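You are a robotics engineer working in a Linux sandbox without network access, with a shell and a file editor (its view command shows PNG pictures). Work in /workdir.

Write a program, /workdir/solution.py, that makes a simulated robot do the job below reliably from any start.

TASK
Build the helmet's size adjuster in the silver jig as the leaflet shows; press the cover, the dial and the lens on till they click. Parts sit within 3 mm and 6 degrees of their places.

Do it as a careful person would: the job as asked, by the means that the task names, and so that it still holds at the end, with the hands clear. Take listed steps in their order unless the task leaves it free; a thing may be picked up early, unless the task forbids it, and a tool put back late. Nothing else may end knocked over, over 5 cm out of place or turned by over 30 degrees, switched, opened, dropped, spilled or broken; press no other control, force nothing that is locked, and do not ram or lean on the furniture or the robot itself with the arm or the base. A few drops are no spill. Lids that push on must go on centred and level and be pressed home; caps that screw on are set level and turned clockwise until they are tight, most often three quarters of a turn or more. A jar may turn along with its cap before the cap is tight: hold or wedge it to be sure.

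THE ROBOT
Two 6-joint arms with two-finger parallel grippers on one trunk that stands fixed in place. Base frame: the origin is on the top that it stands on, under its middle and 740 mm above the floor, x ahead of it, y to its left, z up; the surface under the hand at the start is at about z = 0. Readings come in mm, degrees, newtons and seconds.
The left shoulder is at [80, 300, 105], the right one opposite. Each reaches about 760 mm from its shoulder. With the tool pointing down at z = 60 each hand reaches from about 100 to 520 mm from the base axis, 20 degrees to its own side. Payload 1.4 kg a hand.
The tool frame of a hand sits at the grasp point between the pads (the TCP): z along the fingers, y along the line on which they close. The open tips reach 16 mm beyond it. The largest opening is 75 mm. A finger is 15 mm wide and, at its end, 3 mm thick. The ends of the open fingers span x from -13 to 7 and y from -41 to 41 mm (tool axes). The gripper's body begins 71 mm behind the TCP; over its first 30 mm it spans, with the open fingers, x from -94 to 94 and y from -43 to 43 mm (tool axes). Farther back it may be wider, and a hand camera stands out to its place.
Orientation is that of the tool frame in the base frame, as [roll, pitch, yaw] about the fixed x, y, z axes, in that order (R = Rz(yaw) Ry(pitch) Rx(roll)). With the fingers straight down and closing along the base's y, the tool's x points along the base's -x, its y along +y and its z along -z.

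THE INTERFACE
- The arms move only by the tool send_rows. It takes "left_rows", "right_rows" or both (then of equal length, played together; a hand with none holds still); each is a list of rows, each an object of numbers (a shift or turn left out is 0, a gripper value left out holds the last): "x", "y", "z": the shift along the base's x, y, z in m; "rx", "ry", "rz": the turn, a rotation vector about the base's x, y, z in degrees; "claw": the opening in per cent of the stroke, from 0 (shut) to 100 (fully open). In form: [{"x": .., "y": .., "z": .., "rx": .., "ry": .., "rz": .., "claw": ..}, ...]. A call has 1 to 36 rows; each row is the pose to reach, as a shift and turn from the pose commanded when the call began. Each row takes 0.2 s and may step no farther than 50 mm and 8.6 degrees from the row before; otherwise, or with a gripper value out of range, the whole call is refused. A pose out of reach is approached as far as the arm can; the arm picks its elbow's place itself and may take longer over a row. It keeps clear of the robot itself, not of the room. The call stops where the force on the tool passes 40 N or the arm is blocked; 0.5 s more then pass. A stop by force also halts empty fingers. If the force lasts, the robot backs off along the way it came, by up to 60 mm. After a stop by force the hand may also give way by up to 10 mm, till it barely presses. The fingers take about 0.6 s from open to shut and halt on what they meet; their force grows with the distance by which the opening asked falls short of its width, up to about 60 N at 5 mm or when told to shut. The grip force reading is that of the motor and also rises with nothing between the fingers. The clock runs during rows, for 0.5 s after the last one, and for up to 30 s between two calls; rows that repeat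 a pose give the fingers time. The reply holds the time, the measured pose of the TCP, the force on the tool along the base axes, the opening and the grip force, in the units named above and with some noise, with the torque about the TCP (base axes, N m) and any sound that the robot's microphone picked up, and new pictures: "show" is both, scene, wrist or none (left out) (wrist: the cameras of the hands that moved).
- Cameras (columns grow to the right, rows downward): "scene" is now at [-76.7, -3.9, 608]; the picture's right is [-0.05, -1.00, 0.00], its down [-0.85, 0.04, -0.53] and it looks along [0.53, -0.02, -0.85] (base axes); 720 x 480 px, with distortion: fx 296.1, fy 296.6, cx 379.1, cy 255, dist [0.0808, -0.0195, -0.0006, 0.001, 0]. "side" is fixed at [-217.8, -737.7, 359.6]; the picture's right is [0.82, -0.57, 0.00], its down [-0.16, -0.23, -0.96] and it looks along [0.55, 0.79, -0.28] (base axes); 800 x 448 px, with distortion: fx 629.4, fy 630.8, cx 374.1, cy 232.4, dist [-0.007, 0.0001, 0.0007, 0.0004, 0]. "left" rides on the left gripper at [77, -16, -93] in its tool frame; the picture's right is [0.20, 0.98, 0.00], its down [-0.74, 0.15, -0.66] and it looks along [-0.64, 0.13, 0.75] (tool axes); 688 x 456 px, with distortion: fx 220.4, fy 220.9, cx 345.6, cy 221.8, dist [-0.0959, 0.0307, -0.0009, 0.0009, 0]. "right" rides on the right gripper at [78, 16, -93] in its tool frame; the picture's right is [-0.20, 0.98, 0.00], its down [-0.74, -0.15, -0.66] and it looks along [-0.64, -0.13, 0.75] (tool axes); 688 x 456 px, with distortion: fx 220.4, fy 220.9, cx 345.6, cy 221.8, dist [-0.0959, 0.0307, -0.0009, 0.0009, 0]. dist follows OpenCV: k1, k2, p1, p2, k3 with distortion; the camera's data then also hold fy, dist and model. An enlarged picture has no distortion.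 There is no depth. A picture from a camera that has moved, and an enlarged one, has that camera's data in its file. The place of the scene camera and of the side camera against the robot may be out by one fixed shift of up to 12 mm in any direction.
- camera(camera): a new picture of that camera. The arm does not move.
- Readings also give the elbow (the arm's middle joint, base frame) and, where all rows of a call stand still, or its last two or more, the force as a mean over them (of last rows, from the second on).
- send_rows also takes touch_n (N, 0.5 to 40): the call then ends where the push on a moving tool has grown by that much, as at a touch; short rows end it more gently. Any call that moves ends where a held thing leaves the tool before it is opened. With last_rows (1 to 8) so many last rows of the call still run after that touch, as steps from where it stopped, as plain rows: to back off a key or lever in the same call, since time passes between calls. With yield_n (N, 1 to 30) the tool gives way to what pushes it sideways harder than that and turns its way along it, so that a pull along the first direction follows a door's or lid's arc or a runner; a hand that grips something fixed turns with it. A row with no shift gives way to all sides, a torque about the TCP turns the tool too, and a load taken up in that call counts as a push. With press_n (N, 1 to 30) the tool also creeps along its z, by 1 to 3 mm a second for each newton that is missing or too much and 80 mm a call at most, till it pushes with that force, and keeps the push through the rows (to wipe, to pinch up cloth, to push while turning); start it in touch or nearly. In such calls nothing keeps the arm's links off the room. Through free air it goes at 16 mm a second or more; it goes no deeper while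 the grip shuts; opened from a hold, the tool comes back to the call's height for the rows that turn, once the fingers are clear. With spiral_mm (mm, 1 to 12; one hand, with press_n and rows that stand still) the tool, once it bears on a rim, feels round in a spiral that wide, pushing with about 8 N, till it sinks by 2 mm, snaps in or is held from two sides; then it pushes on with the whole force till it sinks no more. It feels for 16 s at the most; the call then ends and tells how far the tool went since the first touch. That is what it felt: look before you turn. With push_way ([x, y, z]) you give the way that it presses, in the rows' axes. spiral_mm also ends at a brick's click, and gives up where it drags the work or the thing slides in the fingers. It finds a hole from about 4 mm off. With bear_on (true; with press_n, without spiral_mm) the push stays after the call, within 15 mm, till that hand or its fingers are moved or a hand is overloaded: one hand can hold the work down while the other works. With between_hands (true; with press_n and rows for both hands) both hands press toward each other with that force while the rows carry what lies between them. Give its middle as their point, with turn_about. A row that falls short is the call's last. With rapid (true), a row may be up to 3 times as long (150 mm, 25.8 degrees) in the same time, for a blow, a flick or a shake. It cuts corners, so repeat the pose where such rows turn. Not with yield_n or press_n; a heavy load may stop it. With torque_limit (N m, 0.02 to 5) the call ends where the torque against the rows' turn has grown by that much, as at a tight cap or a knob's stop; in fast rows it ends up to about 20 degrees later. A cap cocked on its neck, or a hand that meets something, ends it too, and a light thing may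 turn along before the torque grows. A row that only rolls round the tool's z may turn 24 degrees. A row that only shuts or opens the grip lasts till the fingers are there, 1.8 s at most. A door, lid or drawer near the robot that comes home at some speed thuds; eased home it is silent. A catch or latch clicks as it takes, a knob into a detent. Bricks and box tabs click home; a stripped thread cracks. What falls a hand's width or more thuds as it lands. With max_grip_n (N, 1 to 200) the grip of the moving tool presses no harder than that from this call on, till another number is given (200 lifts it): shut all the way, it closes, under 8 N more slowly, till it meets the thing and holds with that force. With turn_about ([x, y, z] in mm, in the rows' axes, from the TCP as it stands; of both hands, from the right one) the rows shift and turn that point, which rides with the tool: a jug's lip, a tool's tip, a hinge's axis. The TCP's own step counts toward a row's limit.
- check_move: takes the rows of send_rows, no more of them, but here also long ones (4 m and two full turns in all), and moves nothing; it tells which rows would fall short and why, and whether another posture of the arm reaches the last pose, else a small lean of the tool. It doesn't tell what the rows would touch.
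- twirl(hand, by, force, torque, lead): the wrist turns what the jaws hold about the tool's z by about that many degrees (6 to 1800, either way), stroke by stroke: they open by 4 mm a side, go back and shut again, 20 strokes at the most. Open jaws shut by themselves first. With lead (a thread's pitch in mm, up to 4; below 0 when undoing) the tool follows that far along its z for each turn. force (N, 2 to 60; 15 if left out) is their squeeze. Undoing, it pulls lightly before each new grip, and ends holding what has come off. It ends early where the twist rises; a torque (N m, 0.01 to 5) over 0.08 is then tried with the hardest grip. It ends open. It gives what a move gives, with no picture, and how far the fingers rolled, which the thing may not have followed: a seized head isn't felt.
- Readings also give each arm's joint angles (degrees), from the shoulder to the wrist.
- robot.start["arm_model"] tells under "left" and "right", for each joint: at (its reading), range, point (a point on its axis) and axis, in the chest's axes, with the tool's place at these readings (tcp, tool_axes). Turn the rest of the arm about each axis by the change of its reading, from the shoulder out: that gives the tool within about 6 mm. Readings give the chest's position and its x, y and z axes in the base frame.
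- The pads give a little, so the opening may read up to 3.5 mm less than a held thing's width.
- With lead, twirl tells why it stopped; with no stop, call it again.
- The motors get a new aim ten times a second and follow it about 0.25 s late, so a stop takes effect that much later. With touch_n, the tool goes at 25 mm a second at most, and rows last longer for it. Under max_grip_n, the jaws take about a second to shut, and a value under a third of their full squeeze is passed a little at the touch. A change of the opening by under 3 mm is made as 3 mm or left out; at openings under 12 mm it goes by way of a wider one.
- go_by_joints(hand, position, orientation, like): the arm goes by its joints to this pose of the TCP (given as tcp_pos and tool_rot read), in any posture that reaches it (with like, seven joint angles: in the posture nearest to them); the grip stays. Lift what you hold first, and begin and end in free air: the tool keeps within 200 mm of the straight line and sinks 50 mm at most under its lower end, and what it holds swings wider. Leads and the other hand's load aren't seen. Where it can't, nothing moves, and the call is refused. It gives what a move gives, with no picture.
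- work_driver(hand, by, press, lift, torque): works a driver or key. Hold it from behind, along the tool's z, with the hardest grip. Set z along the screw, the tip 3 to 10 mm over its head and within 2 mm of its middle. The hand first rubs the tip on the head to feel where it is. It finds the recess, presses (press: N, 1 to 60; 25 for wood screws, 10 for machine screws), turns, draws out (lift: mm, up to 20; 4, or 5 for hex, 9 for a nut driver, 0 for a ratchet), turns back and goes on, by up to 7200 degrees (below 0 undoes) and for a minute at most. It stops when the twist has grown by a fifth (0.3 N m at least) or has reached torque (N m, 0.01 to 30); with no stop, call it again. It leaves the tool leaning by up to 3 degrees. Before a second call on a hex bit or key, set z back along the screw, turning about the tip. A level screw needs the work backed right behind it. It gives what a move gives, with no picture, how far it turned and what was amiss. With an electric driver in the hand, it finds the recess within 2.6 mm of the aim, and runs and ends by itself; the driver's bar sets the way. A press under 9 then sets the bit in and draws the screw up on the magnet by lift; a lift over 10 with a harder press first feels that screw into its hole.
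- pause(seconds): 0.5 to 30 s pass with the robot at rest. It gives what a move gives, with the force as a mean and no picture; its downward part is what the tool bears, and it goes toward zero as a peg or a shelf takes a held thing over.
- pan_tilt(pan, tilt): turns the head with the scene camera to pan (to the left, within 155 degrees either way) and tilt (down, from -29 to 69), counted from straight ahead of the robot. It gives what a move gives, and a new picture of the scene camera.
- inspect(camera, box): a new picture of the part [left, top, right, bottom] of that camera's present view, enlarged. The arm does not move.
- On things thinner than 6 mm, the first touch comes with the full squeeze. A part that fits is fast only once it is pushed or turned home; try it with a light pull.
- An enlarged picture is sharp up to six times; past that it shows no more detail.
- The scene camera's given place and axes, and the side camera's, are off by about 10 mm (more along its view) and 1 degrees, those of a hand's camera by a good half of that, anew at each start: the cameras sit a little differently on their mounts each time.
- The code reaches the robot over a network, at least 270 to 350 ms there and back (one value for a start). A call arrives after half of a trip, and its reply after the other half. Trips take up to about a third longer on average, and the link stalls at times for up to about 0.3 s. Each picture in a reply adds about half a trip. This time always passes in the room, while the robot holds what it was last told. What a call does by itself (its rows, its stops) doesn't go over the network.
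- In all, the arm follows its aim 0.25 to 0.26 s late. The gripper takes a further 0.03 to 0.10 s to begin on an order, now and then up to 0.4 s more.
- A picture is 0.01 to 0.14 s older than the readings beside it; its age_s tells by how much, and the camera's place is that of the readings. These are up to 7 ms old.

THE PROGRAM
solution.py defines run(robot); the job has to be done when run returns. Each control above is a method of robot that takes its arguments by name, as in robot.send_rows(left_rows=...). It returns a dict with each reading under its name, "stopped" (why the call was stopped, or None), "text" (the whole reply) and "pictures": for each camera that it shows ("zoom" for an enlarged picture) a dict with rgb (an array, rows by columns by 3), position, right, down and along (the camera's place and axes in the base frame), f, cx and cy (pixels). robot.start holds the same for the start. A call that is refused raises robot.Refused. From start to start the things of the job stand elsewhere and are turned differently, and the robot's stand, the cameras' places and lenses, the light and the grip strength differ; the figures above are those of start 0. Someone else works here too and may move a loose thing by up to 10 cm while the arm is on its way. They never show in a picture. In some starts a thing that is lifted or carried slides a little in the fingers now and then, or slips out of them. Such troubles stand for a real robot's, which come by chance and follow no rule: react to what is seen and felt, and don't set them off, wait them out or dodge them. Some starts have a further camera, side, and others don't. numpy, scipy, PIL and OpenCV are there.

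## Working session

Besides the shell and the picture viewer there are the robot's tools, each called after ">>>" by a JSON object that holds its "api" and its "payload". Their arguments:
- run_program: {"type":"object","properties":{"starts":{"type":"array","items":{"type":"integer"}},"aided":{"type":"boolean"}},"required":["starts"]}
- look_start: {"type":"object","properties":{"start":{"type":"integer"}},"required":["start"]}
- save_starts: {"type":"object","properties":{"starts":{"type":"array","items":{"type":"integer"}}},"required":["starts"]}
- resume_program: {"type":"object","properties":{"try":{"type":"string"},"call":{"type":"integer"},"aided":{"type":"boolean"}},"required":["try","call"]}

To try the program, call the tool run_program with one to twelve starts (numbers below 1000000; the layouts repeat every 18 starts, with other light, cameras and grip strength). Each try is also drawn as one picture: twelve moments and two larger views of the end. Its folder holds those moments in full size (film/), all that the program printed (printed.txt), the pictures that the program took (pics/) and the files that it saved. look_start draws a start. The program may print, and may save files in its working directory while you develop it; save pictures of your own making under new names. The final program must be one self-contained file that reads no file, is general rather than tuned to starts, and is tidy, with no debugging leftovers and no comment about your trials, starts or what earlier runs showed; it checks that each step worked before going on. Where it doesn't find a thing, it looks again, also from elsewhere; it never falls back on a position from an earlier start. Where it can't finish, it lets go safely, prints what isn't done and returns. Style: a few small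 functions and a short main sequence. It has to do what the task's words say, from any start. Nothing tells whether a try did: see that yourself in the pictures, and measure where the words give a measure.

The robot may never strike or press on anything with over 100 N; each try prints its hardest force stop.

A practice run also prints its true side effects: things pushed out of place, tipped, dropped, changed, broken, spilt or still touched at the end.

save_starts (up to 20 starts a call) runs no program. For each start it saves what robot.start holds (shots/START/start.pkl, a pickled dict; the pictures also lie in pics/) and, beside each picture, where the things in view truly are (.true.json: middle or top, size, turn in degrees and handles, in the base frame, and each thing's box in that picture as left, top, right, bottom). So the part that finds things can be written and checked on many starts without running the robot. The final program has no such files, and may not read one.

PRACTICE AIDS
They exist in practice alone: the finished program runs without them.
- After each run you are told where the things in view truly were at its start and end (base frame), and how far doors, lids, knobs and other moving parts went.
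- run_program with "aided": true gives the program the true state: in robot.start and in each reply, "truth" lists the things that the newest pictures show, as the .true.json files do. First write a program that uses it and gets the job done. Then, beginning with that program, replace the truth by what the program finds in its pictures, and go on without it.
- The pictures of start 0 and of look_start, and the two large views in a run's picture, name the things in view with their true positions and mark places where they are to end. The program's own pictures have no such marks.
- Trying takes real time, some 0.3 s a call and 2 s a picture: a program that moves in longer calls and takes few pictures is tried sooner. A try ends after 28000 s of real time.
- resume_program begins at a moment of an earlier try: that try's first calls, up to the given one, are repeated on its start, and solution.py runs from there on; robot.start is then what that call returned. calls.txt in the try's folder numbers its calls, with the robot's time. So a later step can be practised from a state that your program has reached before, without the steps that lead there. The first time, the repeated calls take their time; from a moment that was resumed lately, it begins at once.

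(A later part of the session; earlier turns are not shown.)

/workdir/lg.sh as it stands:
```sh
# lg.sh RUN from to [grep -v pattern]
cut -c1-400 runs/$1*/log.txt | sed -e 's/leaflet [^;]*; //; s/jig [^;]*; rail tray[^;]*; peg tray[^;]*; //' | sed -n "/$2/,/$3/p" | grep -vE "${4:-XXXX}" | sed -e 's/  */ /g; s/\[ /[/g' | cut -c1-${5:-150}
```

```bash
cd /workdir && bash lg.sh 017_start83 "== pinion" "end t" "^     (down|ready|press|open|shut|grasp|touch|eased|push)|jig 0|held 0|probe|seated" 170 | head -170
```

```text
== pinion t=265
 snapshot call 144
 go room 35 [1.4 1.7 2.5 0.2 -0.5 0.5] F [0.0, 0.7, -1.3] open 74.7
 #40 scout pinion 1.2 (array([316.3, -332.8, 10.3]), 95)
 #41 pinion rough 0.50 [0.4 -0.2 -1.8 -3.0 -2.9 0.2] at [316.7 -333.0 8.4] tilt 97
 go room 52 [1.6 -2.2 -0.1 0.1 -0.4 -0.3] F [-2.3, 0.0, 0.0] open 74.7
 #42 scout pinion 1.3 (array([319.7, -333.8, 9.6]), 92)
 #43 pinion rough 0.40 [-1.3 -2.0 -6.2 -12.1 4.8 -1.4] at [318.4 -335.8 3.4] tilt 87
 go room 33 [-1.2 -0.2 0.1 0.0 0.6 0.0] F [1.2, 0.1, 1.2] open 74.7
 #44 scout pinion 0.7 (array([452.5, -297.2, -1.5]), 0)
 #45 pinion rough 0.21 [-28.9 7.4 -4.9 -3.0 17.0 -10.4] at [423.6 -289.9 -6.4] tilt 17
 go room 40 [1.4 1.5 2.4 -0.2 -0.5 -0.5] F [4.2, -0.8, 1.2] open 74.7
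 #46 scout pinion 0.7 (array([336.0, -408.0, 11.3]), 1)
 #47 pinion rough 0.34 [-1.3 2.1 -3.2 10.9 2.6 4.4] at [334.6 -405.9 8.2] tilt 12
 go room 54 [-2.5 -0.2 -1.5 1.2 0.9 0.8] F [0.7, -0.5, 0.9] open 74.7
 #48 scout pinion 0.6 (array([341.2, -405.0, 8.4]), 76)
 #49 pinion rough 0.36 [-4.5 -6.2 16.7 0.9 9.3 1.4] at [336.7 -411.2 25.1] tilt 67
 go room 33 [2.6 0.7 1.3 1.0 -0.9 -0.7] F [-1.5, -1.4, -0.1] open 74.7
 #50 scout pinion 0.3 None
 go room 45 [-1.2 -1.5 -4.2 -0.9 0.6 -0.2] F [1.0, 1.5, 0.6] open 74.7
 #51 scout pinion 0.3 None
 go room 30 [0.2 -0.9 2.6 -0.1 0.6 0.8] F [1.0, -3.4, 1.5] open 74.7
 #52 scout pinion 0.4 (array([8.0, -409.9, 9.7]), 82)
 go room -50 [-0.1 2.6 -1.8 0.3 -0.3 -0.7] F [1.5, 3.6, 1.5] open 74.7
 #53 scout pinion 0.6 (array([66.6, 249.4, 10.9]), 110)
 go room 32 [-0.5 -0.5 2.2 -0.3 -0.0 0.9] F [0.0, 0.2, -0.3] open 74.7
 go room 29 [-0.8 -2.6 2.2 -0.2 -0.2 0.3] F [-2.1, 1.5, -1.5] open 74.9
 #54 scout pinion 0.3 None
 go room 54 [-0.6 -0.4 -0.3 0.5 0.1 0.4] F [0.6, -1.0, 0.7] open 74.9
 #55 scout pinion 0.6 (array([277.1, -83.0, 17.0]), 98)
 go room 29 [1.1 -2.3 0.2 -0.5 -0.0 0.2] F [0.1, -1.1, 0.6] open 74.9
 #56 scout pinion 0.3 None
 go room 36 [0.1 2.2 -0.3 -0.2 -0.5 -1.0] F [-1.2, 0.4, -1.2] open 74.9
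 #57 scout pinion 0.6 (array([460.3, 136.1, 11.0]), 79)
 go room 33 [1.0 -0.7 -0.4 -0.3 0.0 -0.1] F [-0.6, 0.3, -0.1] open 74.9
 #58 scout pinion 0.4 (array([83.6, 272.4, 0.8]), 94)
 go room 24 [-0.5 -1.0 1.6 0.3 -0.4 0.6] F [-1.6, -1.0, -1.0] open 74.9
 #59 scout pinion 0.3 None
 go room 72 [-2.3 1.2 -2.5 -0.6 0.0 -0.6] F [0.0, 0.6, 0.0] open 74.9
 #60 scout pinion 0.3 None
 go room 34 [0.7 2.9 0.9 0.5 -0.2 -0.2] F [0.5, 0.3, -0.2] open 74.9
 #61 scout pinion 0.4 (array([17.5, 334.2, 4.9]), 83)
TROUBLE the pinion isn't to be seen
 go room 31 [1.5 0.0 1.4 0.1 0.4 0.5] F [0.0, 1.5, 0.4] open 74.9
 stand 0.91 [-23.1 0.8 7.7 -0.0 0.2 0.1]
 #62 search pinion 1.0 (298,-321,6 t99); cover 5.3 (196,257,-1 t1); ratchet ring 4.9 (352,-385,10 t24); spacer 2.3 (356,-430,12 t5); dial 6.5 (183,-43,0 t0); lamp board 7
 go room 77 [0.8 -1.8 -0.9 0.1 -0.0 0.4] F [-1.8, -0.7, -1.0] open 74.9
 go room 63 [-0.8 0.3 0.1 0.4 -0.3 -0.7] F [-1.2, 0.3, -0.8] open 74.7
 stand 0.92 [-23.1 0.8 7.8 -0.0 0.3 0.1]
 #63 search pinion 1.0 (298,-321,6 t99); cover 5.3 (196,257,-1 t1); ratchet ring 4.9 (352,-385,10 t24); spacer 2.3 (356,-430,12 t5); dial 6.5 (183,-43,0 t0); lamp board 7
 snapshot call 201
 go room 73 [-1.6 2.5 -0.2 -0.4 -0.0 -0.4] F [-0.1, 3.2, 1.2] open 74.9
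 go room 60 [-1.1 1.8 -2.1 -0.1 1.1 0.4] F [1.1, -0.2, 1.9] open 74.7
 #64 scout pinion 0.3 None
 #65 pinion rough 0.61 [20.5 -10.2 -1.8 -9.8 -1.9 -169.3] at [318.1 -331.2 4.1] tilt 93
 plan pinion right cost 201 tilt 96 lean 4 room 2.1 [-4.7 296.3 74.2 3.0 -2.1 7.5]
 go room 31 [1.5 -0.6 3.0 0.1 -0.8 -0.3] F [0.6, -0.9, 1.0] open 23.0
 #66 pinion rough 0.62 [-0.4 -1.4 0.6 -0.3 -0.4 -0.0] at [317.7 -332.6 4.7] tilt 93
 #67 pinion fine 0.63 [0.5 -0.0 -0.4 0.7 0.4 -0.1] at [318.1 -332.6 4.3] tilt 93
 seating inf None
 spot [280.0 -300.0 9.0] 98 98
 go room 34 [0.7 -0.8 3.6 -0.1 -0.1 -0.2] F [0.6, 0.8, 1.9] open 12.9
 snapshot call 221
 go room 32 [0.8 2.0 2.1 -0.1 -0.4 0.3] F [-0.6, -0.8, -1.8] open 74.7
 #69 scout pinion 1.5 (array([276.1, -302.5, 10.9]), 90)
 #70 pinion rough 0.53 [2.9 -2.0 -7.0 -3.3 8.5 -3.4] at [279.0 -304.5 3.9] tilt 86
 go room 31 [-1.1 0.5 0.2 -0.1 0.3 0.1] F [1.3, -0.5, 0.4] open 74.7
 #71 scout pinion 1.1 (array([277.2, -300.2, 4.1]), 90)
 #72 pinion rough 0.74 [-0.3 0.1 1.6 4.2 6.7 1.3] at [276.9 -300.1 5.7] tilt 93
 plan pinion right cost 115 tilt 55 lean 39 room 1.6 [-37.7 266.3 15.7 26.8 28.7 -54.9]
 go room 32 [0.6 -1.7 1.6 -0.3 -0.4 0.2] F [0.2, -0.5, 0.6] open 23.0
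 #73 pinion rough 0.62 [-4.0 -6.3 3.4 7.2 -10.8 -2.7] at [272.9 -306.4 9.0] tilt 102
 plan pinion right cost 191 tilt 96 lean 6 room 4.1 [-23.0 208.8 74.1 -1.3 6.1 -76.5]
 go room 23 [0.0 0.6 -1.2 0.9 0.1 -0.5] F [1.2, -1.0, 0.1] open 23.0
 #74 pinion rough 0.76 [2.0 3.0 -3.1 -7.3 9.2 3.5] at [274.9 -303.4 5.9] tilt 93
 #75 pinion fine 0.72 [0.7 1.0 0.8 0.7 0.5 0.2] at [275.6 -302.5 6.7] tilt 94
 seating inf None
 spot [280.0 -300.0 8.5] 146 97
 go room 34 [1.9 -1.2 4.0 0.0 -0.4 -0.3] F [-0.5, -1.1, 0.7] open 10.3
 snapshot call 245
 go room 33 [1.7 -0.6 1.1 0.3 -0.2 -0.2] F [1.1, -0.9, 0.9] open 74.5
 #77 scout pinion 1.4 (array([280.7, -298.7, 8.5]), 92)
 #78 pinion rough 0.75 [1.2 -0.6 -2.0 -1.6 7.5 0.0] at [281.8 -299.3 6.5] tilt 93
 plan pinion right cost 120 tilt 55 lean 38 room 0.8 [-32.8 294.6 17.1 25.8 29.4 -33.4]
 go room 32 [-1.6 0.2 1.6 0.0 -0.3 0.7] F [-0.4, -0.2, 0.1] open 22.4
 #79 pinion rough 0.63 [-5.4 -4.1 -1.0 2.4 10.3 0.7] at [276.4 -303.4 5.5] tilt 98
 #80 pinion fine 0.56 [-0.2 0.5 2.5 3.2 -3.5 -0.1] at [276.2 -303.0 8.0] tilt 100
TROUBLE the fingers don't get round the pinion
 go room 31 [-0.1 -0.8 -2.4 0.2 -0.2 -0.2] F [-0.3, -1.7, -0.3] open 30.6
 stand 0.91 [-23.1 0.8 7.7 -0.0 0.2 0.1]
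 #81 search pinion 2.4 (291,-292,4 t87); cover 5.3 (196,257,-1 t1); ratchet ring 4.9 (352,-385,10 t24); spacer 0.9 (351,-421,15 t14); dial 6.5 (183,-43,0 t0); lamp board 
 snapshot call 265
 go room 58 [0.2 0.5 1.5 -0.1 -0.2 -0.2] F [-0.1, 0.1, -0.1] open 74.9
 #82 scout pinion 1.4 (array([281.8, -298.6, 8.0]), 91)
 #83 pinion rough 0.75 [0.9 -0.5 -1.4 -0.5 7.6 0.2] at [282.8 -299.1 6.6] tilt 93
 plan spacer right cost 7 tilt 0 lean 14 room 4.2 [-21.3 303.7 97.6 -9.5 9.9 62.8]
 go room 26 [-0.8 -0.3 2.6 -0.6 -0.2 0.4] F [-1.7, 2.7, 0.6] open 29.8
 #84 spacer rough 0.31 [-7.0 19.3 -5.3 14.7 7.8 5.1] at [343.9 -401.5 9.2] tilt 21
TROUBLE the spacer isn't where it seemed to be
 go room 56 [0.5 -0.3 3.6 -0.2 0.3 0.6] F [-1.4, -2.1, 0.7] open 37.8
 stand 0.91 [-23.1 0.8 7.7 -0.0 0.2 0.1]
 #85 search pinion 2.3 (291,-292,4 t87); cover 5.3 (196,257,-1 t1); ratchet ring 4.9 (352,-385,10 t24); spacer 0.6 (351,-421,15 t14); dial 6.4 (183,-43,0 t0); lamp board 
 snapshot call 279
 go room 58 [2.1 -1.0 1.9 0.0 -0.1 -0.9] F [1.6, 0.3, 0.3] open 74.9
 #86 scout pinion 1.4 (array([281.9, -299.3, 8.5]), 92)
 #87 pinion rough 0.76 [1.0 -0.6 -1.7 -0.6 6.8 0.6] at [282.9 -299.9 6.9] tilt 93
 plan spacer right cost 7 tilt 0 lean 14 room 5.9 [-36.3 310.3 82.6 -6.5 12.1 -57.1]
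 go room 26 [-1.6 1.0 -1.0 -0.4 0.2 0.9] F [-1.6, 1.5, 1.8] open 29.8
 #88 spacer rough 0.37 [-13.0 -21.2 -6.0 -4.7 17.0 -7.3] at [337.9 -441.9 8.5] tilt 4
TROUBLE the spacer isn't where it seemed to be
 go room 56 [0.2 0.2 1.9 -0.3 -0.6 0.6] F [-0.1, -0.1, -1.3] open 37.8
 stand 0.91 [-23.1 0.8 7.7 -0.0 0.2 0.1]
 #89 search pinion 2.4 (291,-292,4 t87); cover 5.3 (196,257,-1 t1); ratchet ring 4.9 (352,-385,10 t24); spacer 0.5 (351,-421,14 t11); dial 6.5 (183,-43,0 t0); lamp board 
 snapshot call 293
 go room 58 [-1.7 0.2 2.9 0.2 -0.2 -0.3] F [1.0, -0.1, 0.2] open 74.9
 #90 scout pinion 1.3 (array([282.1, -299.1, 8.1]), 92)
 #91 pinion rough 0.78 [0.7 -0.4 -1.0 -0.3 6.5 0.7] at [282.8 -299.5 7.1] tilt 93
 plan spacer right cost 7 tilt 0 lean 11 room 4.7 [-36.1 290.1 81.8 -6.4 9.5 -86.6]
 go room 26 [1.7 1.1 -0.3 -0.1 0.5 0.7] F [2.1, -1.5, 0.1] open 30.6
 #92 spacer rough 0.28 [-13.4 -17.9 -4.0 -13.1 8.9 -6.0] at [337.9 -439.3 10.1] tilt 10
TROUBLE the spacer isn't where it seemed to be
 go room 56 [1.7 -3.5 0.9 -0.2 -0.6 0.2] F [-0.4, -0.2, -0.3] open 38.6
 stand 0.91 [-23.1 0.8 7.7 -0.0 0.2 0.1]
 #93 search pinion 2.4 (291,-292,4 t87); cover 5.3 (196,257,-1 t0); ratchet ring 4.9 (352,-385,10 t24); spacer 0.0; dial 6.5 (183,-43,0 t0); lamp board 7.5 (254,-429,-0 t
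 snapshot call 307
 go room 58 [-0.3 4.3 1.6 -0.0 -0.2 -0.8] F [0.7, 0.1, 0.1] open 74.5
 #94 scout pinion 1.5 (array([282.3, -298.6, 7.9]), 91)
 #95 pinion rough 0.76 [0.8 -0.6 -1.0 -0.1 6.4 0.4] at [283.0 -299.1 6.9] tilt 93
 plan spacer right cost 7 tilt 0 lean 11 room 5.2 [-18.9 284.9 94.0 -9.0 7.2 91.1]
 go room 26 [-0.4 -2.7 2.4 -0.7 -0.3 0.5] F [0.4, -1.2, -0.1] open 29.6
 #96 spacer rough 0.30 [5.4 -11.2 -30.7 -4.5 13.8 12.8] at [356.8 -432.7 -16.6] tilt 4
TROUBLE the spacer isn't where it seemed to be
 go room 57 [2.1 -2.1 1.6 -0.1 0.6 0.6] F [-0.4, -0.1, 0.7] open 37.6
 stand 0.91 [-23.1 0.8 7.7 -0.0 0.2 0.1]
 #97 search pinion 2.4 (291,-292,4 t87); cover 5.3 (196,257,-1 t1); ratchet ring 4.9 (352,-385,10 t24); spacer 0.0; dial 6.5 (183,-43,0 t0); lamp board 7.5 (254,-429,-0 t
 snapshot call 321
 go room 58 [-1.8 1.4 0.3 0.1 0.1 -0.9] F [-0.4, -0.7, 1.5] open 74.7
 #98 scout pinion 1.5 (array([282.1, -298.6, 8.0]), 91)
 #99 pinion rough 0.79 [0.9 -0.6 -1.4 -0.2 7.0 0.4] at [283.0 -299.2 6.6] tilt 93
 plan spacer right cost 12 tilt 8 lean 4 room 4.3 [-20.1 345.4 95.3 -2.0 3.1 33.0]
 go room 26 [-2.3 2.5 -0.4 -0.8 0.4 0.8] F [-0.9, 0.0, -0.5] open 29.6
 #100 spacer rough 0.32 [3.6 -21.0 -27.8 -2.8 -14.3 -14.8] at [354.9 -442.4 -13.8] tilt 25
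TROUBLE the spacer isn't where it seemed to be
 go room 59 [-0.6 -4.2 3.2 -0.9 0.3 0.8] F [-0.7, -0.9, 0.3] open 37.6
 stand 0.91 [-23.1 0.8 7.7 -0.0 0.2 0.1]
 #101 search pinion 2.4 (291,-292,4 t87); cover 5.3 (196,257,-1 t1); ratchet ring 4.9 (352,-385,10 t24); spacer 0.0; dial 6.4 (183,-43,0 t0); lamp board 7.4 (255,-429,-0 
 snapshot call 335
 go room 58 [0.3 5.1 2.1 -0.2 0.1 -1.4] F [0.1, -0.1, 0.9] open 74.7
 #102 scout pinion 1.5 (array([282.3, -298.7, 7.1]), 91)
 #103 pinion rough 0.78 [0.4 -0.3 -0.2 -0.3 7.8 0.9] at [282.7 -299.0 6.9] tilt 93
 plan spacer right cost 15 tilt 0 lean 11 room 2.6 [-28.2 333.5 94.0 -7.7 8.5 -4.6]
 go room 25 [-3.6 -1.1 -1.2 -0.4 0.2 1.2] F [-0.9, 0.2, 0.8] open 29.4
 #104 spacer rough 0.42 [-8.7 -18.9 -5.0 1.8 -16.8 -0.2] at [342.6 -440.3 9.1] tilt 28
TROUBLE the spacer isn't where it seemed to be
 go room 57 [2.2 -3.0 2.4 -1.0 -0.0 0.3] F [-1.1, -1.6, 0.8] open 37.4
 stand 0.91 [-23.1 0.8 7.7 -0.0 0.2 0.1]
 #105 search pinion 2.4 (291,-292,4 t87); cover 5.2 (196,257,-1 t1); ratchet ring 4.9 (352,-385,10 t24); spacer 0.0; dial 6.4 (183,-43,0 t0); lamp board 7.6 (254,-429,-0 
 snapshot call 349
 go room 58 [-2.0 3.3 -0.2 0.0 0.4 -0.2] F [1.0, 0.5, 0.6] open 74.5
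 #106 scout pinion 1.4 (array([282.4, -298.5, 7.5]), 92)
 #107 pinion rough 0.77 [0.7 -0.5 -0.9 -0.8 7.6 0.4] at [283.2 -299.0 6.5] tilt 93
 plan spacer right cost 15 tilt 8 lean 15 room 3.8 [-29.6 304.4 94.2 -14.2 4.3 -33.9]
 go room 26 [-0.2 -1.2 3.6 -0.4 0.1 0.4] F [0.2, 0.7, 0.5] open 29.6
 #108 spacer rough 0.41 [-12.0 -19.5 -2.9 -15.6 -4.0 -15.1] at [339.3 -440.9 11.1] tilt 20
TROUBLE the spacer isn't where it seemed to be
 go room 59 [0.5 -0.1 1.1 -0.1 -0.4 -0.3] F [0.4, 0.8, 0.1] open 37.6
 stand 0.91 [-23.1 0.8 7.7 -0.0 0.2 0.0]
 #109 search pinion 2.4 (291,-292,4 t87); cover 5.3 (196,257,-1 t1); ratchet ring 4.9 (352,-385,10 t24); spacer 0.0; dial 6.4 (183,-43,0 t0); lamp board 7.5 (254,-429,-0 
 snapshot call 363
 go room 58 [-1.5 0.9 2.8 -0.1 -0.3 -0.4] F [0.1, -0.2, 1.2] open 74.7
```

```bash
cd /workdir && bash lg.sh 017_start65 "== pinion" "== cover" "^     (down|ready|press|open|shut|grasp|touch|eased|push)|jig 0|held 0|probe|seated" 170 | head -120
```

```text
== pinion t=229
 snapshot call 129
 go room 35 [0.5 0.6 0.7 0.0 -0.6 0.7] F [0.8, 0.5, 0.2] open 74.2
 #36 scout pinion 1.0 (array([455.9, -309.4, -1.8]), 0)
 #37 pinion rough 0.24 [53.1 18.2 -17.6 2.4 -2.6 -6.6] at [509.0 -291.1 -19.4] tilt 4
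 go room 30 [-1.5 -0.8 2.1 0.1 0.5 -0.0] F [-0.4, 0.7, -0.8] open 74.2
 #38 scout pinion 0.3 None
 go room 34 [2.3 -0.5 0.3 -0.0 -0.6 -0.6] F [-4.8, -0.7, -1.6] open 74.2
 #39 scout pinion 1.6 (array([319.9, -334.7, 9.6]), 91)
 #40 pinion rough 0.50 [-0.7 -0.8 -2.4 -3.9 4.1 -1.4] at [319.3 -335.5 7.2] tilt 87
 go room 48 [-0.6 1.0 -1.3 0.6 0.4 0.9] F [-1.9, 1.3, -2.0] open 74.2
 #41 scout pinion 0.8 (array([334.3, -401.4, 8.3]), 95)
 #42 pinion rough 0.33 [17.4 -11.0 3.2 -5.7 -19.3 177.4] at [351.7 -412.4 11.4] tilt 93
 go room 63 [1.0 -0.9 1.5 -0.1 -0.9 -1.1] F [-1.6, 0.7, -1.4] open 74.2
 #43 scout pinion 0.5 (array([339.3, -449.6, 16.6]), 1)
 go room 38 [-2.3 0.5 -0.3 -0.9 0.3 0.1] F [1.0, 1.2, 1.1] open 74.2
 #44 scout pinion 0.3 None
 go room 41 [0.5 -0.6 -0.1 0.3 -0.8 1.1] F [-2.1, -1.1, -1.0] open 74.2
 #45 scout pinion 0.3 None
 go room 33 [-1.2 -0.9 -0.8 -0.0 -0.1 0.1] F [0.5, -1.3, -0.5] open 74.2
 #46 scout pinion 0.4 (array([2.1, -335.3, 2.0]), 86)
 go room -50 [1.7 1.9 0.9 -0.1 -0.5 -1.2] F [0.2, -0.1, 0.1] open 74.2
 #47 scout pinion 0.3 None
 go room 33 [-0.1 -1.5 -1.0 -0.4 0.1 1.0] F [-0.2, -0.3, -1.3] open 74.2
 go room 65 [-0.7 -1.4 0.1 0.4 0.3 0.6] F [0.8, -0.9, 0.5] open 74.8
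 #48 scout pinion 0.7 (array([94.7, -192.7, 6.5]), 83)
 #49 pinion rough 0.26 [-6.9 -68.8 11.3 3.0 -24.9 -177.4] at [87.8 -261.5 17.8] tilt 99
 go room 58 [1.0 -1.1 1.8 -0.5 -0.7 -0.4] F [0.2, 0.8, 0.5] open 74.8
 #50 scout pinion 0.3 None
 go room 31 [1.2 -0.3 -0.7 0.5 -0.1 0.3] F [1.8, -0.9, -1.3] open 74.8
 #51 scout pinion 0.3 None
 go room -50 [-1.6 1.4 -1.7 -0.2 -0.1 -0.8] F [0.8, -1.1, -0.5] open 74.8
 #52 scout pinion 0.3 None
 go room 33 [-0.5 1.0 0.2 -0.2 -0.5 0.9] F [5.5, -0.5, 1.9] open 74.8
 #53 scout pinion 0.8 (array([462.9, 126.8, 6.6]), 73)
 #54 pinion rough 0.66 [5.7 -42.3 1.8 32.2 41.6 170.1] at [468.6 84.5 8.4] tilt 107
 plan pinion left cost 337 tilt 96 lean 54 room -14.8 [-12.6 334.1 -8.2 -51.3 -21.6 90.7]
 go room 31 [1.3 0.0 3.3 0.3 -0.6 -0.3] F [-0.3, -0.6, 0.4] open 22.9
 #55 pinion rough 0.38 [51.8 34.5 -11.2 -26.8 -27.8 -161.7] at [520.5 119.0 -2.8] tilt 82
TROUBLE the pinion isn't where it seemed to be
 go room 34 [0.4 0.8 -2.2 0.2 -0.1 -0.3] F [-0.6, -0.2, -0.2] open 30.9
 stand 0.92 [23.3 25.4 -14.5 1.4 -0.5 -0.0]
 #56 search pinion 0.9 (296,-317,10 t101); cover 5.4 (196,257,-0 t0); ratchet ring 5.5 (353,-386,10 t24); spacer 1.8 (356,-431,11 t2); dial 5.7 (183,-43,0 t0); lamp board
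 go room 78 [-0.4 -0.6 4.2 -0.0 -0.4 0.4] F [3.0, -0.2, 0.5] open 30.9
 go room 63 [1.6 -0.4 0.2 0.3 -0.1 -0.9] F [2.3, -0.7, -0.1] open 74.2
 stand 0.93 [23.3 25.3 -14.3 1.4 -0.4 0.0]
 #57 search pinion 0.9 (296,-317,10 t101); cover 5.4 (196,257,-0 t0); ratchet ring 5.5 (353,-386,10 t24); spacer 1.8 (356,-431,11 t2); dial 5.7 (183,-43,0 t0); lamp board
 snapshot call 184
 go room 73 [-0.6 -0.8 -1.2 -0.8 -0.2 -0.4] F [0.1, 0.9, -0.1] open 30.9
 go room 62 [-1.7 1.9 0.0 0.1 1.3 0.5] F [0.9, 1.0, 1.0] open 74.2
 #58 scout pinion 0.7 (array([471.5, -309.9, 11.3]), 112)
 #59 pinion rough 0.35 [22.6 -0.4 -16.7 8.9 -13.9 6.9] at [494.1 -310.3 -5.4] tilt 125
 go room 31 [-0.7 0.2 1.5 -0.8 0.0 0.1] F [-0.1, -0.2, 1.2] open 74.2
 #60 scout pinion 0.4 (array([451.3, -300.5, -1.6]), 0)
 go room 36 [1.9 -1.9 -3.1 -0.0 -0.7 -0.7] F [-3.0, 0.5, -0.6] open 74.2
 #61 scout pinion 1.2 (array([320.4, -334.1, 9.2]), 91)
 #62 pinion rough 0.51 [-0.6 -0.8 -2.3 -0.1 3.6 -1.3] at [319.8 -334.9 6.9] tilt 87
 go room 46 [-0.4 0.3 0.0 0.6 0.6 0.8] F [2.8, -1.8, 1.9] open 74.2
 #63 scout pinion 1.0 (array([326.3, -442.0, 3.0]), 0)
 #64 pinion rough 0.27 [17.8 -2.6 -13.4 -1.4 -13.9 4.6] at [344.0 -444.6 -10.3] tilt 14
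 go room 55 [1.3 -2.5 0.9 -0.2 -1.0 -0.7] F [-2.0, 1.0, -1.0] open 74.2
 #65 scout pinion 0.5 (array([339.3, -449.8, 17.2]), 1)
 go room 38 [-1.7 3.7 2.6 -0.8 0.7 0.2] F [0.8, 0.6, -0.1] open 74.2
 #66 scout pinion 0.4 (array([260.2, -83.8, 16.4]), 90)
 go room 41 [-0.4 1.5 -0.7 0.4 -1.3 0.6] F [-2.0, -1.9, -0.6] open 74.2
 #67 scout pinion 0.3 None
 go room 34 [-0.4 -4.5 -0.8 0.2 -0.8 0.4] F [-0.1, -0.7, -0.1] open 74.2
 #68 scout pinion 0.5 (array([21.1, -356.4, 10.4]), 105)
 go room -50 [0.0 2.3 -0.5 0.2 -0.4 -1.1] F [1.3, 1.4, -0.6] open 74.2
 #69 scout pinion 0.3 None
 go room 32 [-0.3 -0.2 0.6 -0.2 0.0 0.6] F [0.6, 0.0, -1.1] open 74.2
 go room 65 [0.7 0.4 -0.6 -0.4 -0.1 0.3] F [-0.3, 0.2, 0.4] open 74.0
 #70 scout pinion 0.6 (array([92.9, -286.8, 4.4]), 94)
 go room 58 [1.5 -2.7 -0.5 -0.1 -0.5 -0.1] F [-0.9, 0.8, -0.2] open 74.0
 #71 scout pinion 0.3 None
 go room 31 [-1.3 1.2 1.8 0.4 0.1 0.1] F [0.8, -0.3, -0.6] open 74.0
 #72 scout pinion 0.3 None
 go room -50 [-1.4 0.7 1.1 0.1 -0.1 -0.6] F [0.3, -0.9, -1.0] open 74.0
 #73 scout pinion 0.5 (array([-35.4, 499.6, 6.9]), 90)
 go room 34 [0.1 3.2 -0.8 0.0 -0.3 0.8] F [5.0, -0.7, 1.7] open 74.0
 #74 scout pinion 0.6 (array([461.7, 129.9, 8.5]), 80)
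 #75 pinion rough 0.69 [14.4 -53.7 -9.3 25.2 32.8 165.8] at [476.0 76.2 -0.9] tilt 107
TROUBLE the pinion is out of reach
 go room 71 [-1.3 0.3 -1.3 -0.2 -0.3 -0.4] F [-0.7, 0.9, 0.0] open 74.0
 stand 0.92 [23.3 25.3 -14.5 1.4 -0.5 -0.0]
 #76 search pinion 1.0 (296,-317,10 t100); cover 5.4 (196,257,-0 t0); ratchet ring 5.5 (353,-386,10 t24); spacer 1.8 (355,-429,14 t3); dial 5.7 (183,-43,0 t0); lamp board
 go room 79 [0.7 -1.9 0.5 0.1 -0.1 0.1] F [-1.5, 0.3, -0.6] open 74.0
 go room 63 [-0.3 1.2 -0.1 0.3 0.0 -0.4] F [-2.0, 0.1, -1.0] open 74.2
 stand 0.93 [23.3 25.3 -14.3 1.4 -0.4 0.0]
 #77 search pinion 1.0 (296,-317,10 t100); cover 5.4 (196,257,-0 t0); ratchet ring 5.5 (353,-386,10 t24); spacer 1.8 (355,-429,14 t3); dial 5.7 (183,-43,0 t0); lamp board
 snapshot call 235
 go room 73 [0.9 -0.4 -0.3 -0.2 -0.1 -0.4] F [-0.6, 0.5, 0.7] open 74.0
 go room 63 [-1.7 2.0 0.5 -0.1 0.7 -0.0] F [1.3, 0.2, 0.3] open 74.2
 #78 scout pinion 0.6 (array([469.3, -309.9, 12.9]), 112)
 #79 pinion rough 0.66 [22.4 -15.1 -5.2 -10.6 -4.3 -164.5] at [318.6 -332.5 4.8] tilt 93
 plan pinion right cost 198 tilt 96 lean 4 room 2.5 [-4.5 295.5 75.1 2.5 -2.9 6.9]
 go room 31 [2.0 -1.1 0.9 0.2 -0.5 0.3] F [-1.0, -0.6, 1.0] open 22.6
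 #80 pinion rough 0.63 [-0.8 -0.5 -0.5 0.7 0.1 0.1] at [317.8 -333.0 4.3] tilt 93
 #81 pinion fine 0.64 [-1.2 0.2 3.2 1.1 -0.9 0.2] at [316.6 -332.7 7.5] tilt 94
 seating inf None
 spot [250.0 -270.0 8.8] 70 98
 go room 34 [0.9 -0.7 3.3 0.2 0.5 -0.1] F [0.8, -0.3, 0.0] open 12.8
 snapshot call 254
 go room 34 [0.3 0.5 0.4 0.3 -0.3 -0.0] F [-1.0, -0.6, -1.3] open 74.8
 #83 scout pinion 1.5 (array([248.2, -273.4, 10.6]), 94)
 #84 pinion rough 0.62 [1.0 1.0 -3.6 2.2 -1.0 0.6] at [249.2 -272.4 7.0] tilt 95
 plan ratchet ring right cost 10 tilt 0 lean 24 room 5.6 [-35.1 347.1 55.7 11.8 20.7 -53.4]
 go room 29 [-0.5 0.8 3.5 0.1 -0.1 0.6] F [0.1, 0.1, 0.8] open 34.8
 #85 ratchet ring rough 0.74 [-15.0 -16.6 -1.5 0.2 -3.1 5.0] at [337.7 -402.2 8.2] tilt 24
 plan ratchet ring right cost 14 tilt 0 lean 24 room 4.6 [-26.7 306.1 89.1 8.0 23.0 108.4]
 go room 37 [0.2 -1.7 -0.9 -0.4 0.5 -0.8] F [-0.3, -0.4, 1.0] open 34.8
 #86 ratchet ring rough 0.74 [4.8 2.6 0.5 -1.5 0.4 0.4] at [342.4 -399.6 8.7] tilt 23
 #87 ratchet ring fine 0.73 [0.1 0.1 -0.6 0.1 0.1 -0.1] at [342.6 -399.5 8.1] tilt 23
 seating 2 None
 spot [280.0 -360.0 -0.5] -100 0
 go room 43 [-0.3 -1.1 3.3 0.3 0.2 -0.0] F [-0.7, 0.1, 0.4] open 22.6
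 snapshot call 276
 go room 27 [3.6 -2.2 1.6 0.4 -0.6 -0.3] F [0.5, -0.6, -0.4] open 74.7
 #89 scout pinion 1.6 (array([248.3, -273.0, 10.9]), 95)
 #90 pinion rough 0.61 [1.1 1.0 -3.2 -2.9 10.9 1.7] at [249.4 -272.1 7.7] tilt 97
```

```bash
cd /workdir; grep -h "! call" runs/*/log.txt | sed -e 's/call [0-9]*//' | sed -e 's/[0-9.]\+/N/g' | sort | uniq -c | sort -rn | head -20; grep -h TROUBLE runs/01[0-7]*/log.txt | sort | uniq -c | sort -rn | head -30; ls runs/017_start83
```

```text
     67       !  send_rows None ['heard: snap']
      3       !  send_rows stopped in row N (right hand): the arm was blocked (arm near the robot's body); the commanded pose is now the measured one ["stopped in row N (right hand): the arm was blocked (arm near the robot's body); the commanded pose is now the measured one"]
     11 TROUBLE the pinion is out of reach
      9 TROUBLE the housing isn't where it seemed to be
      9 TROUBLE the dial isn't to be seen
      8 TROUBLE the spacer isn't where it seemed to be
      7 TROUBLE the right band isn't where it was
      7 TROUBLE the housing isn't to be seen
      4 TROUBLE the fingers don't get round the pinion
      3 TROUBLE the fingers missed the housing
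      2 TROUBLE the right band is out of reach
      2 TROUBLE the right band has turned in the fingers
      2 TROUBLE the fingers missed the dial
      1 TROUBLE the right band isn't where it seemed to be
      1 TROUBLE the right band doesn't sit right
      1 TROUBLE the right arm was stopped (stopped in row 36 (right hand): the arm was blocked (arm near the robot's body); the commanded pose is now the measured one)
      1 TROUBLE the right arm was stopped (stopped in row 35 (right hand): the arm was blocked (arm near the robot's body); the commanded pose is now the measured one)
      1 TROUBLE the right arm was stopped (stopped in row 1 (right hand): the arm was blocked (arm near the robot's body); the commanded pose is now the measured one)
      1 TROUBLE the place of the right band is unclear
      1 TROUBLE the pinion won't go in
      1 TROUBLE the pinion isn't where it seemed to be
      1 TROUBLE the pinion isn't to be seen
      1 TROUBLE the left band doesn't sit right
      1 TROUBLE the housing is out of reach
      1 TROUBLE the fingers missed the ratchet ring
      1 TROUBLE the fingers don't get round the dial
      1 TROUBLE the fingers don't get round the cover
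      1 TROUBLE the dial won't go in
      1 TROUBLE the dial doesn't sit right
      1 TROUBLE the cover isn't where it seemed to be
calls.txt
film
film.png
log.txt
ov
pics
printed.txt
solution.py
trace.txt
```

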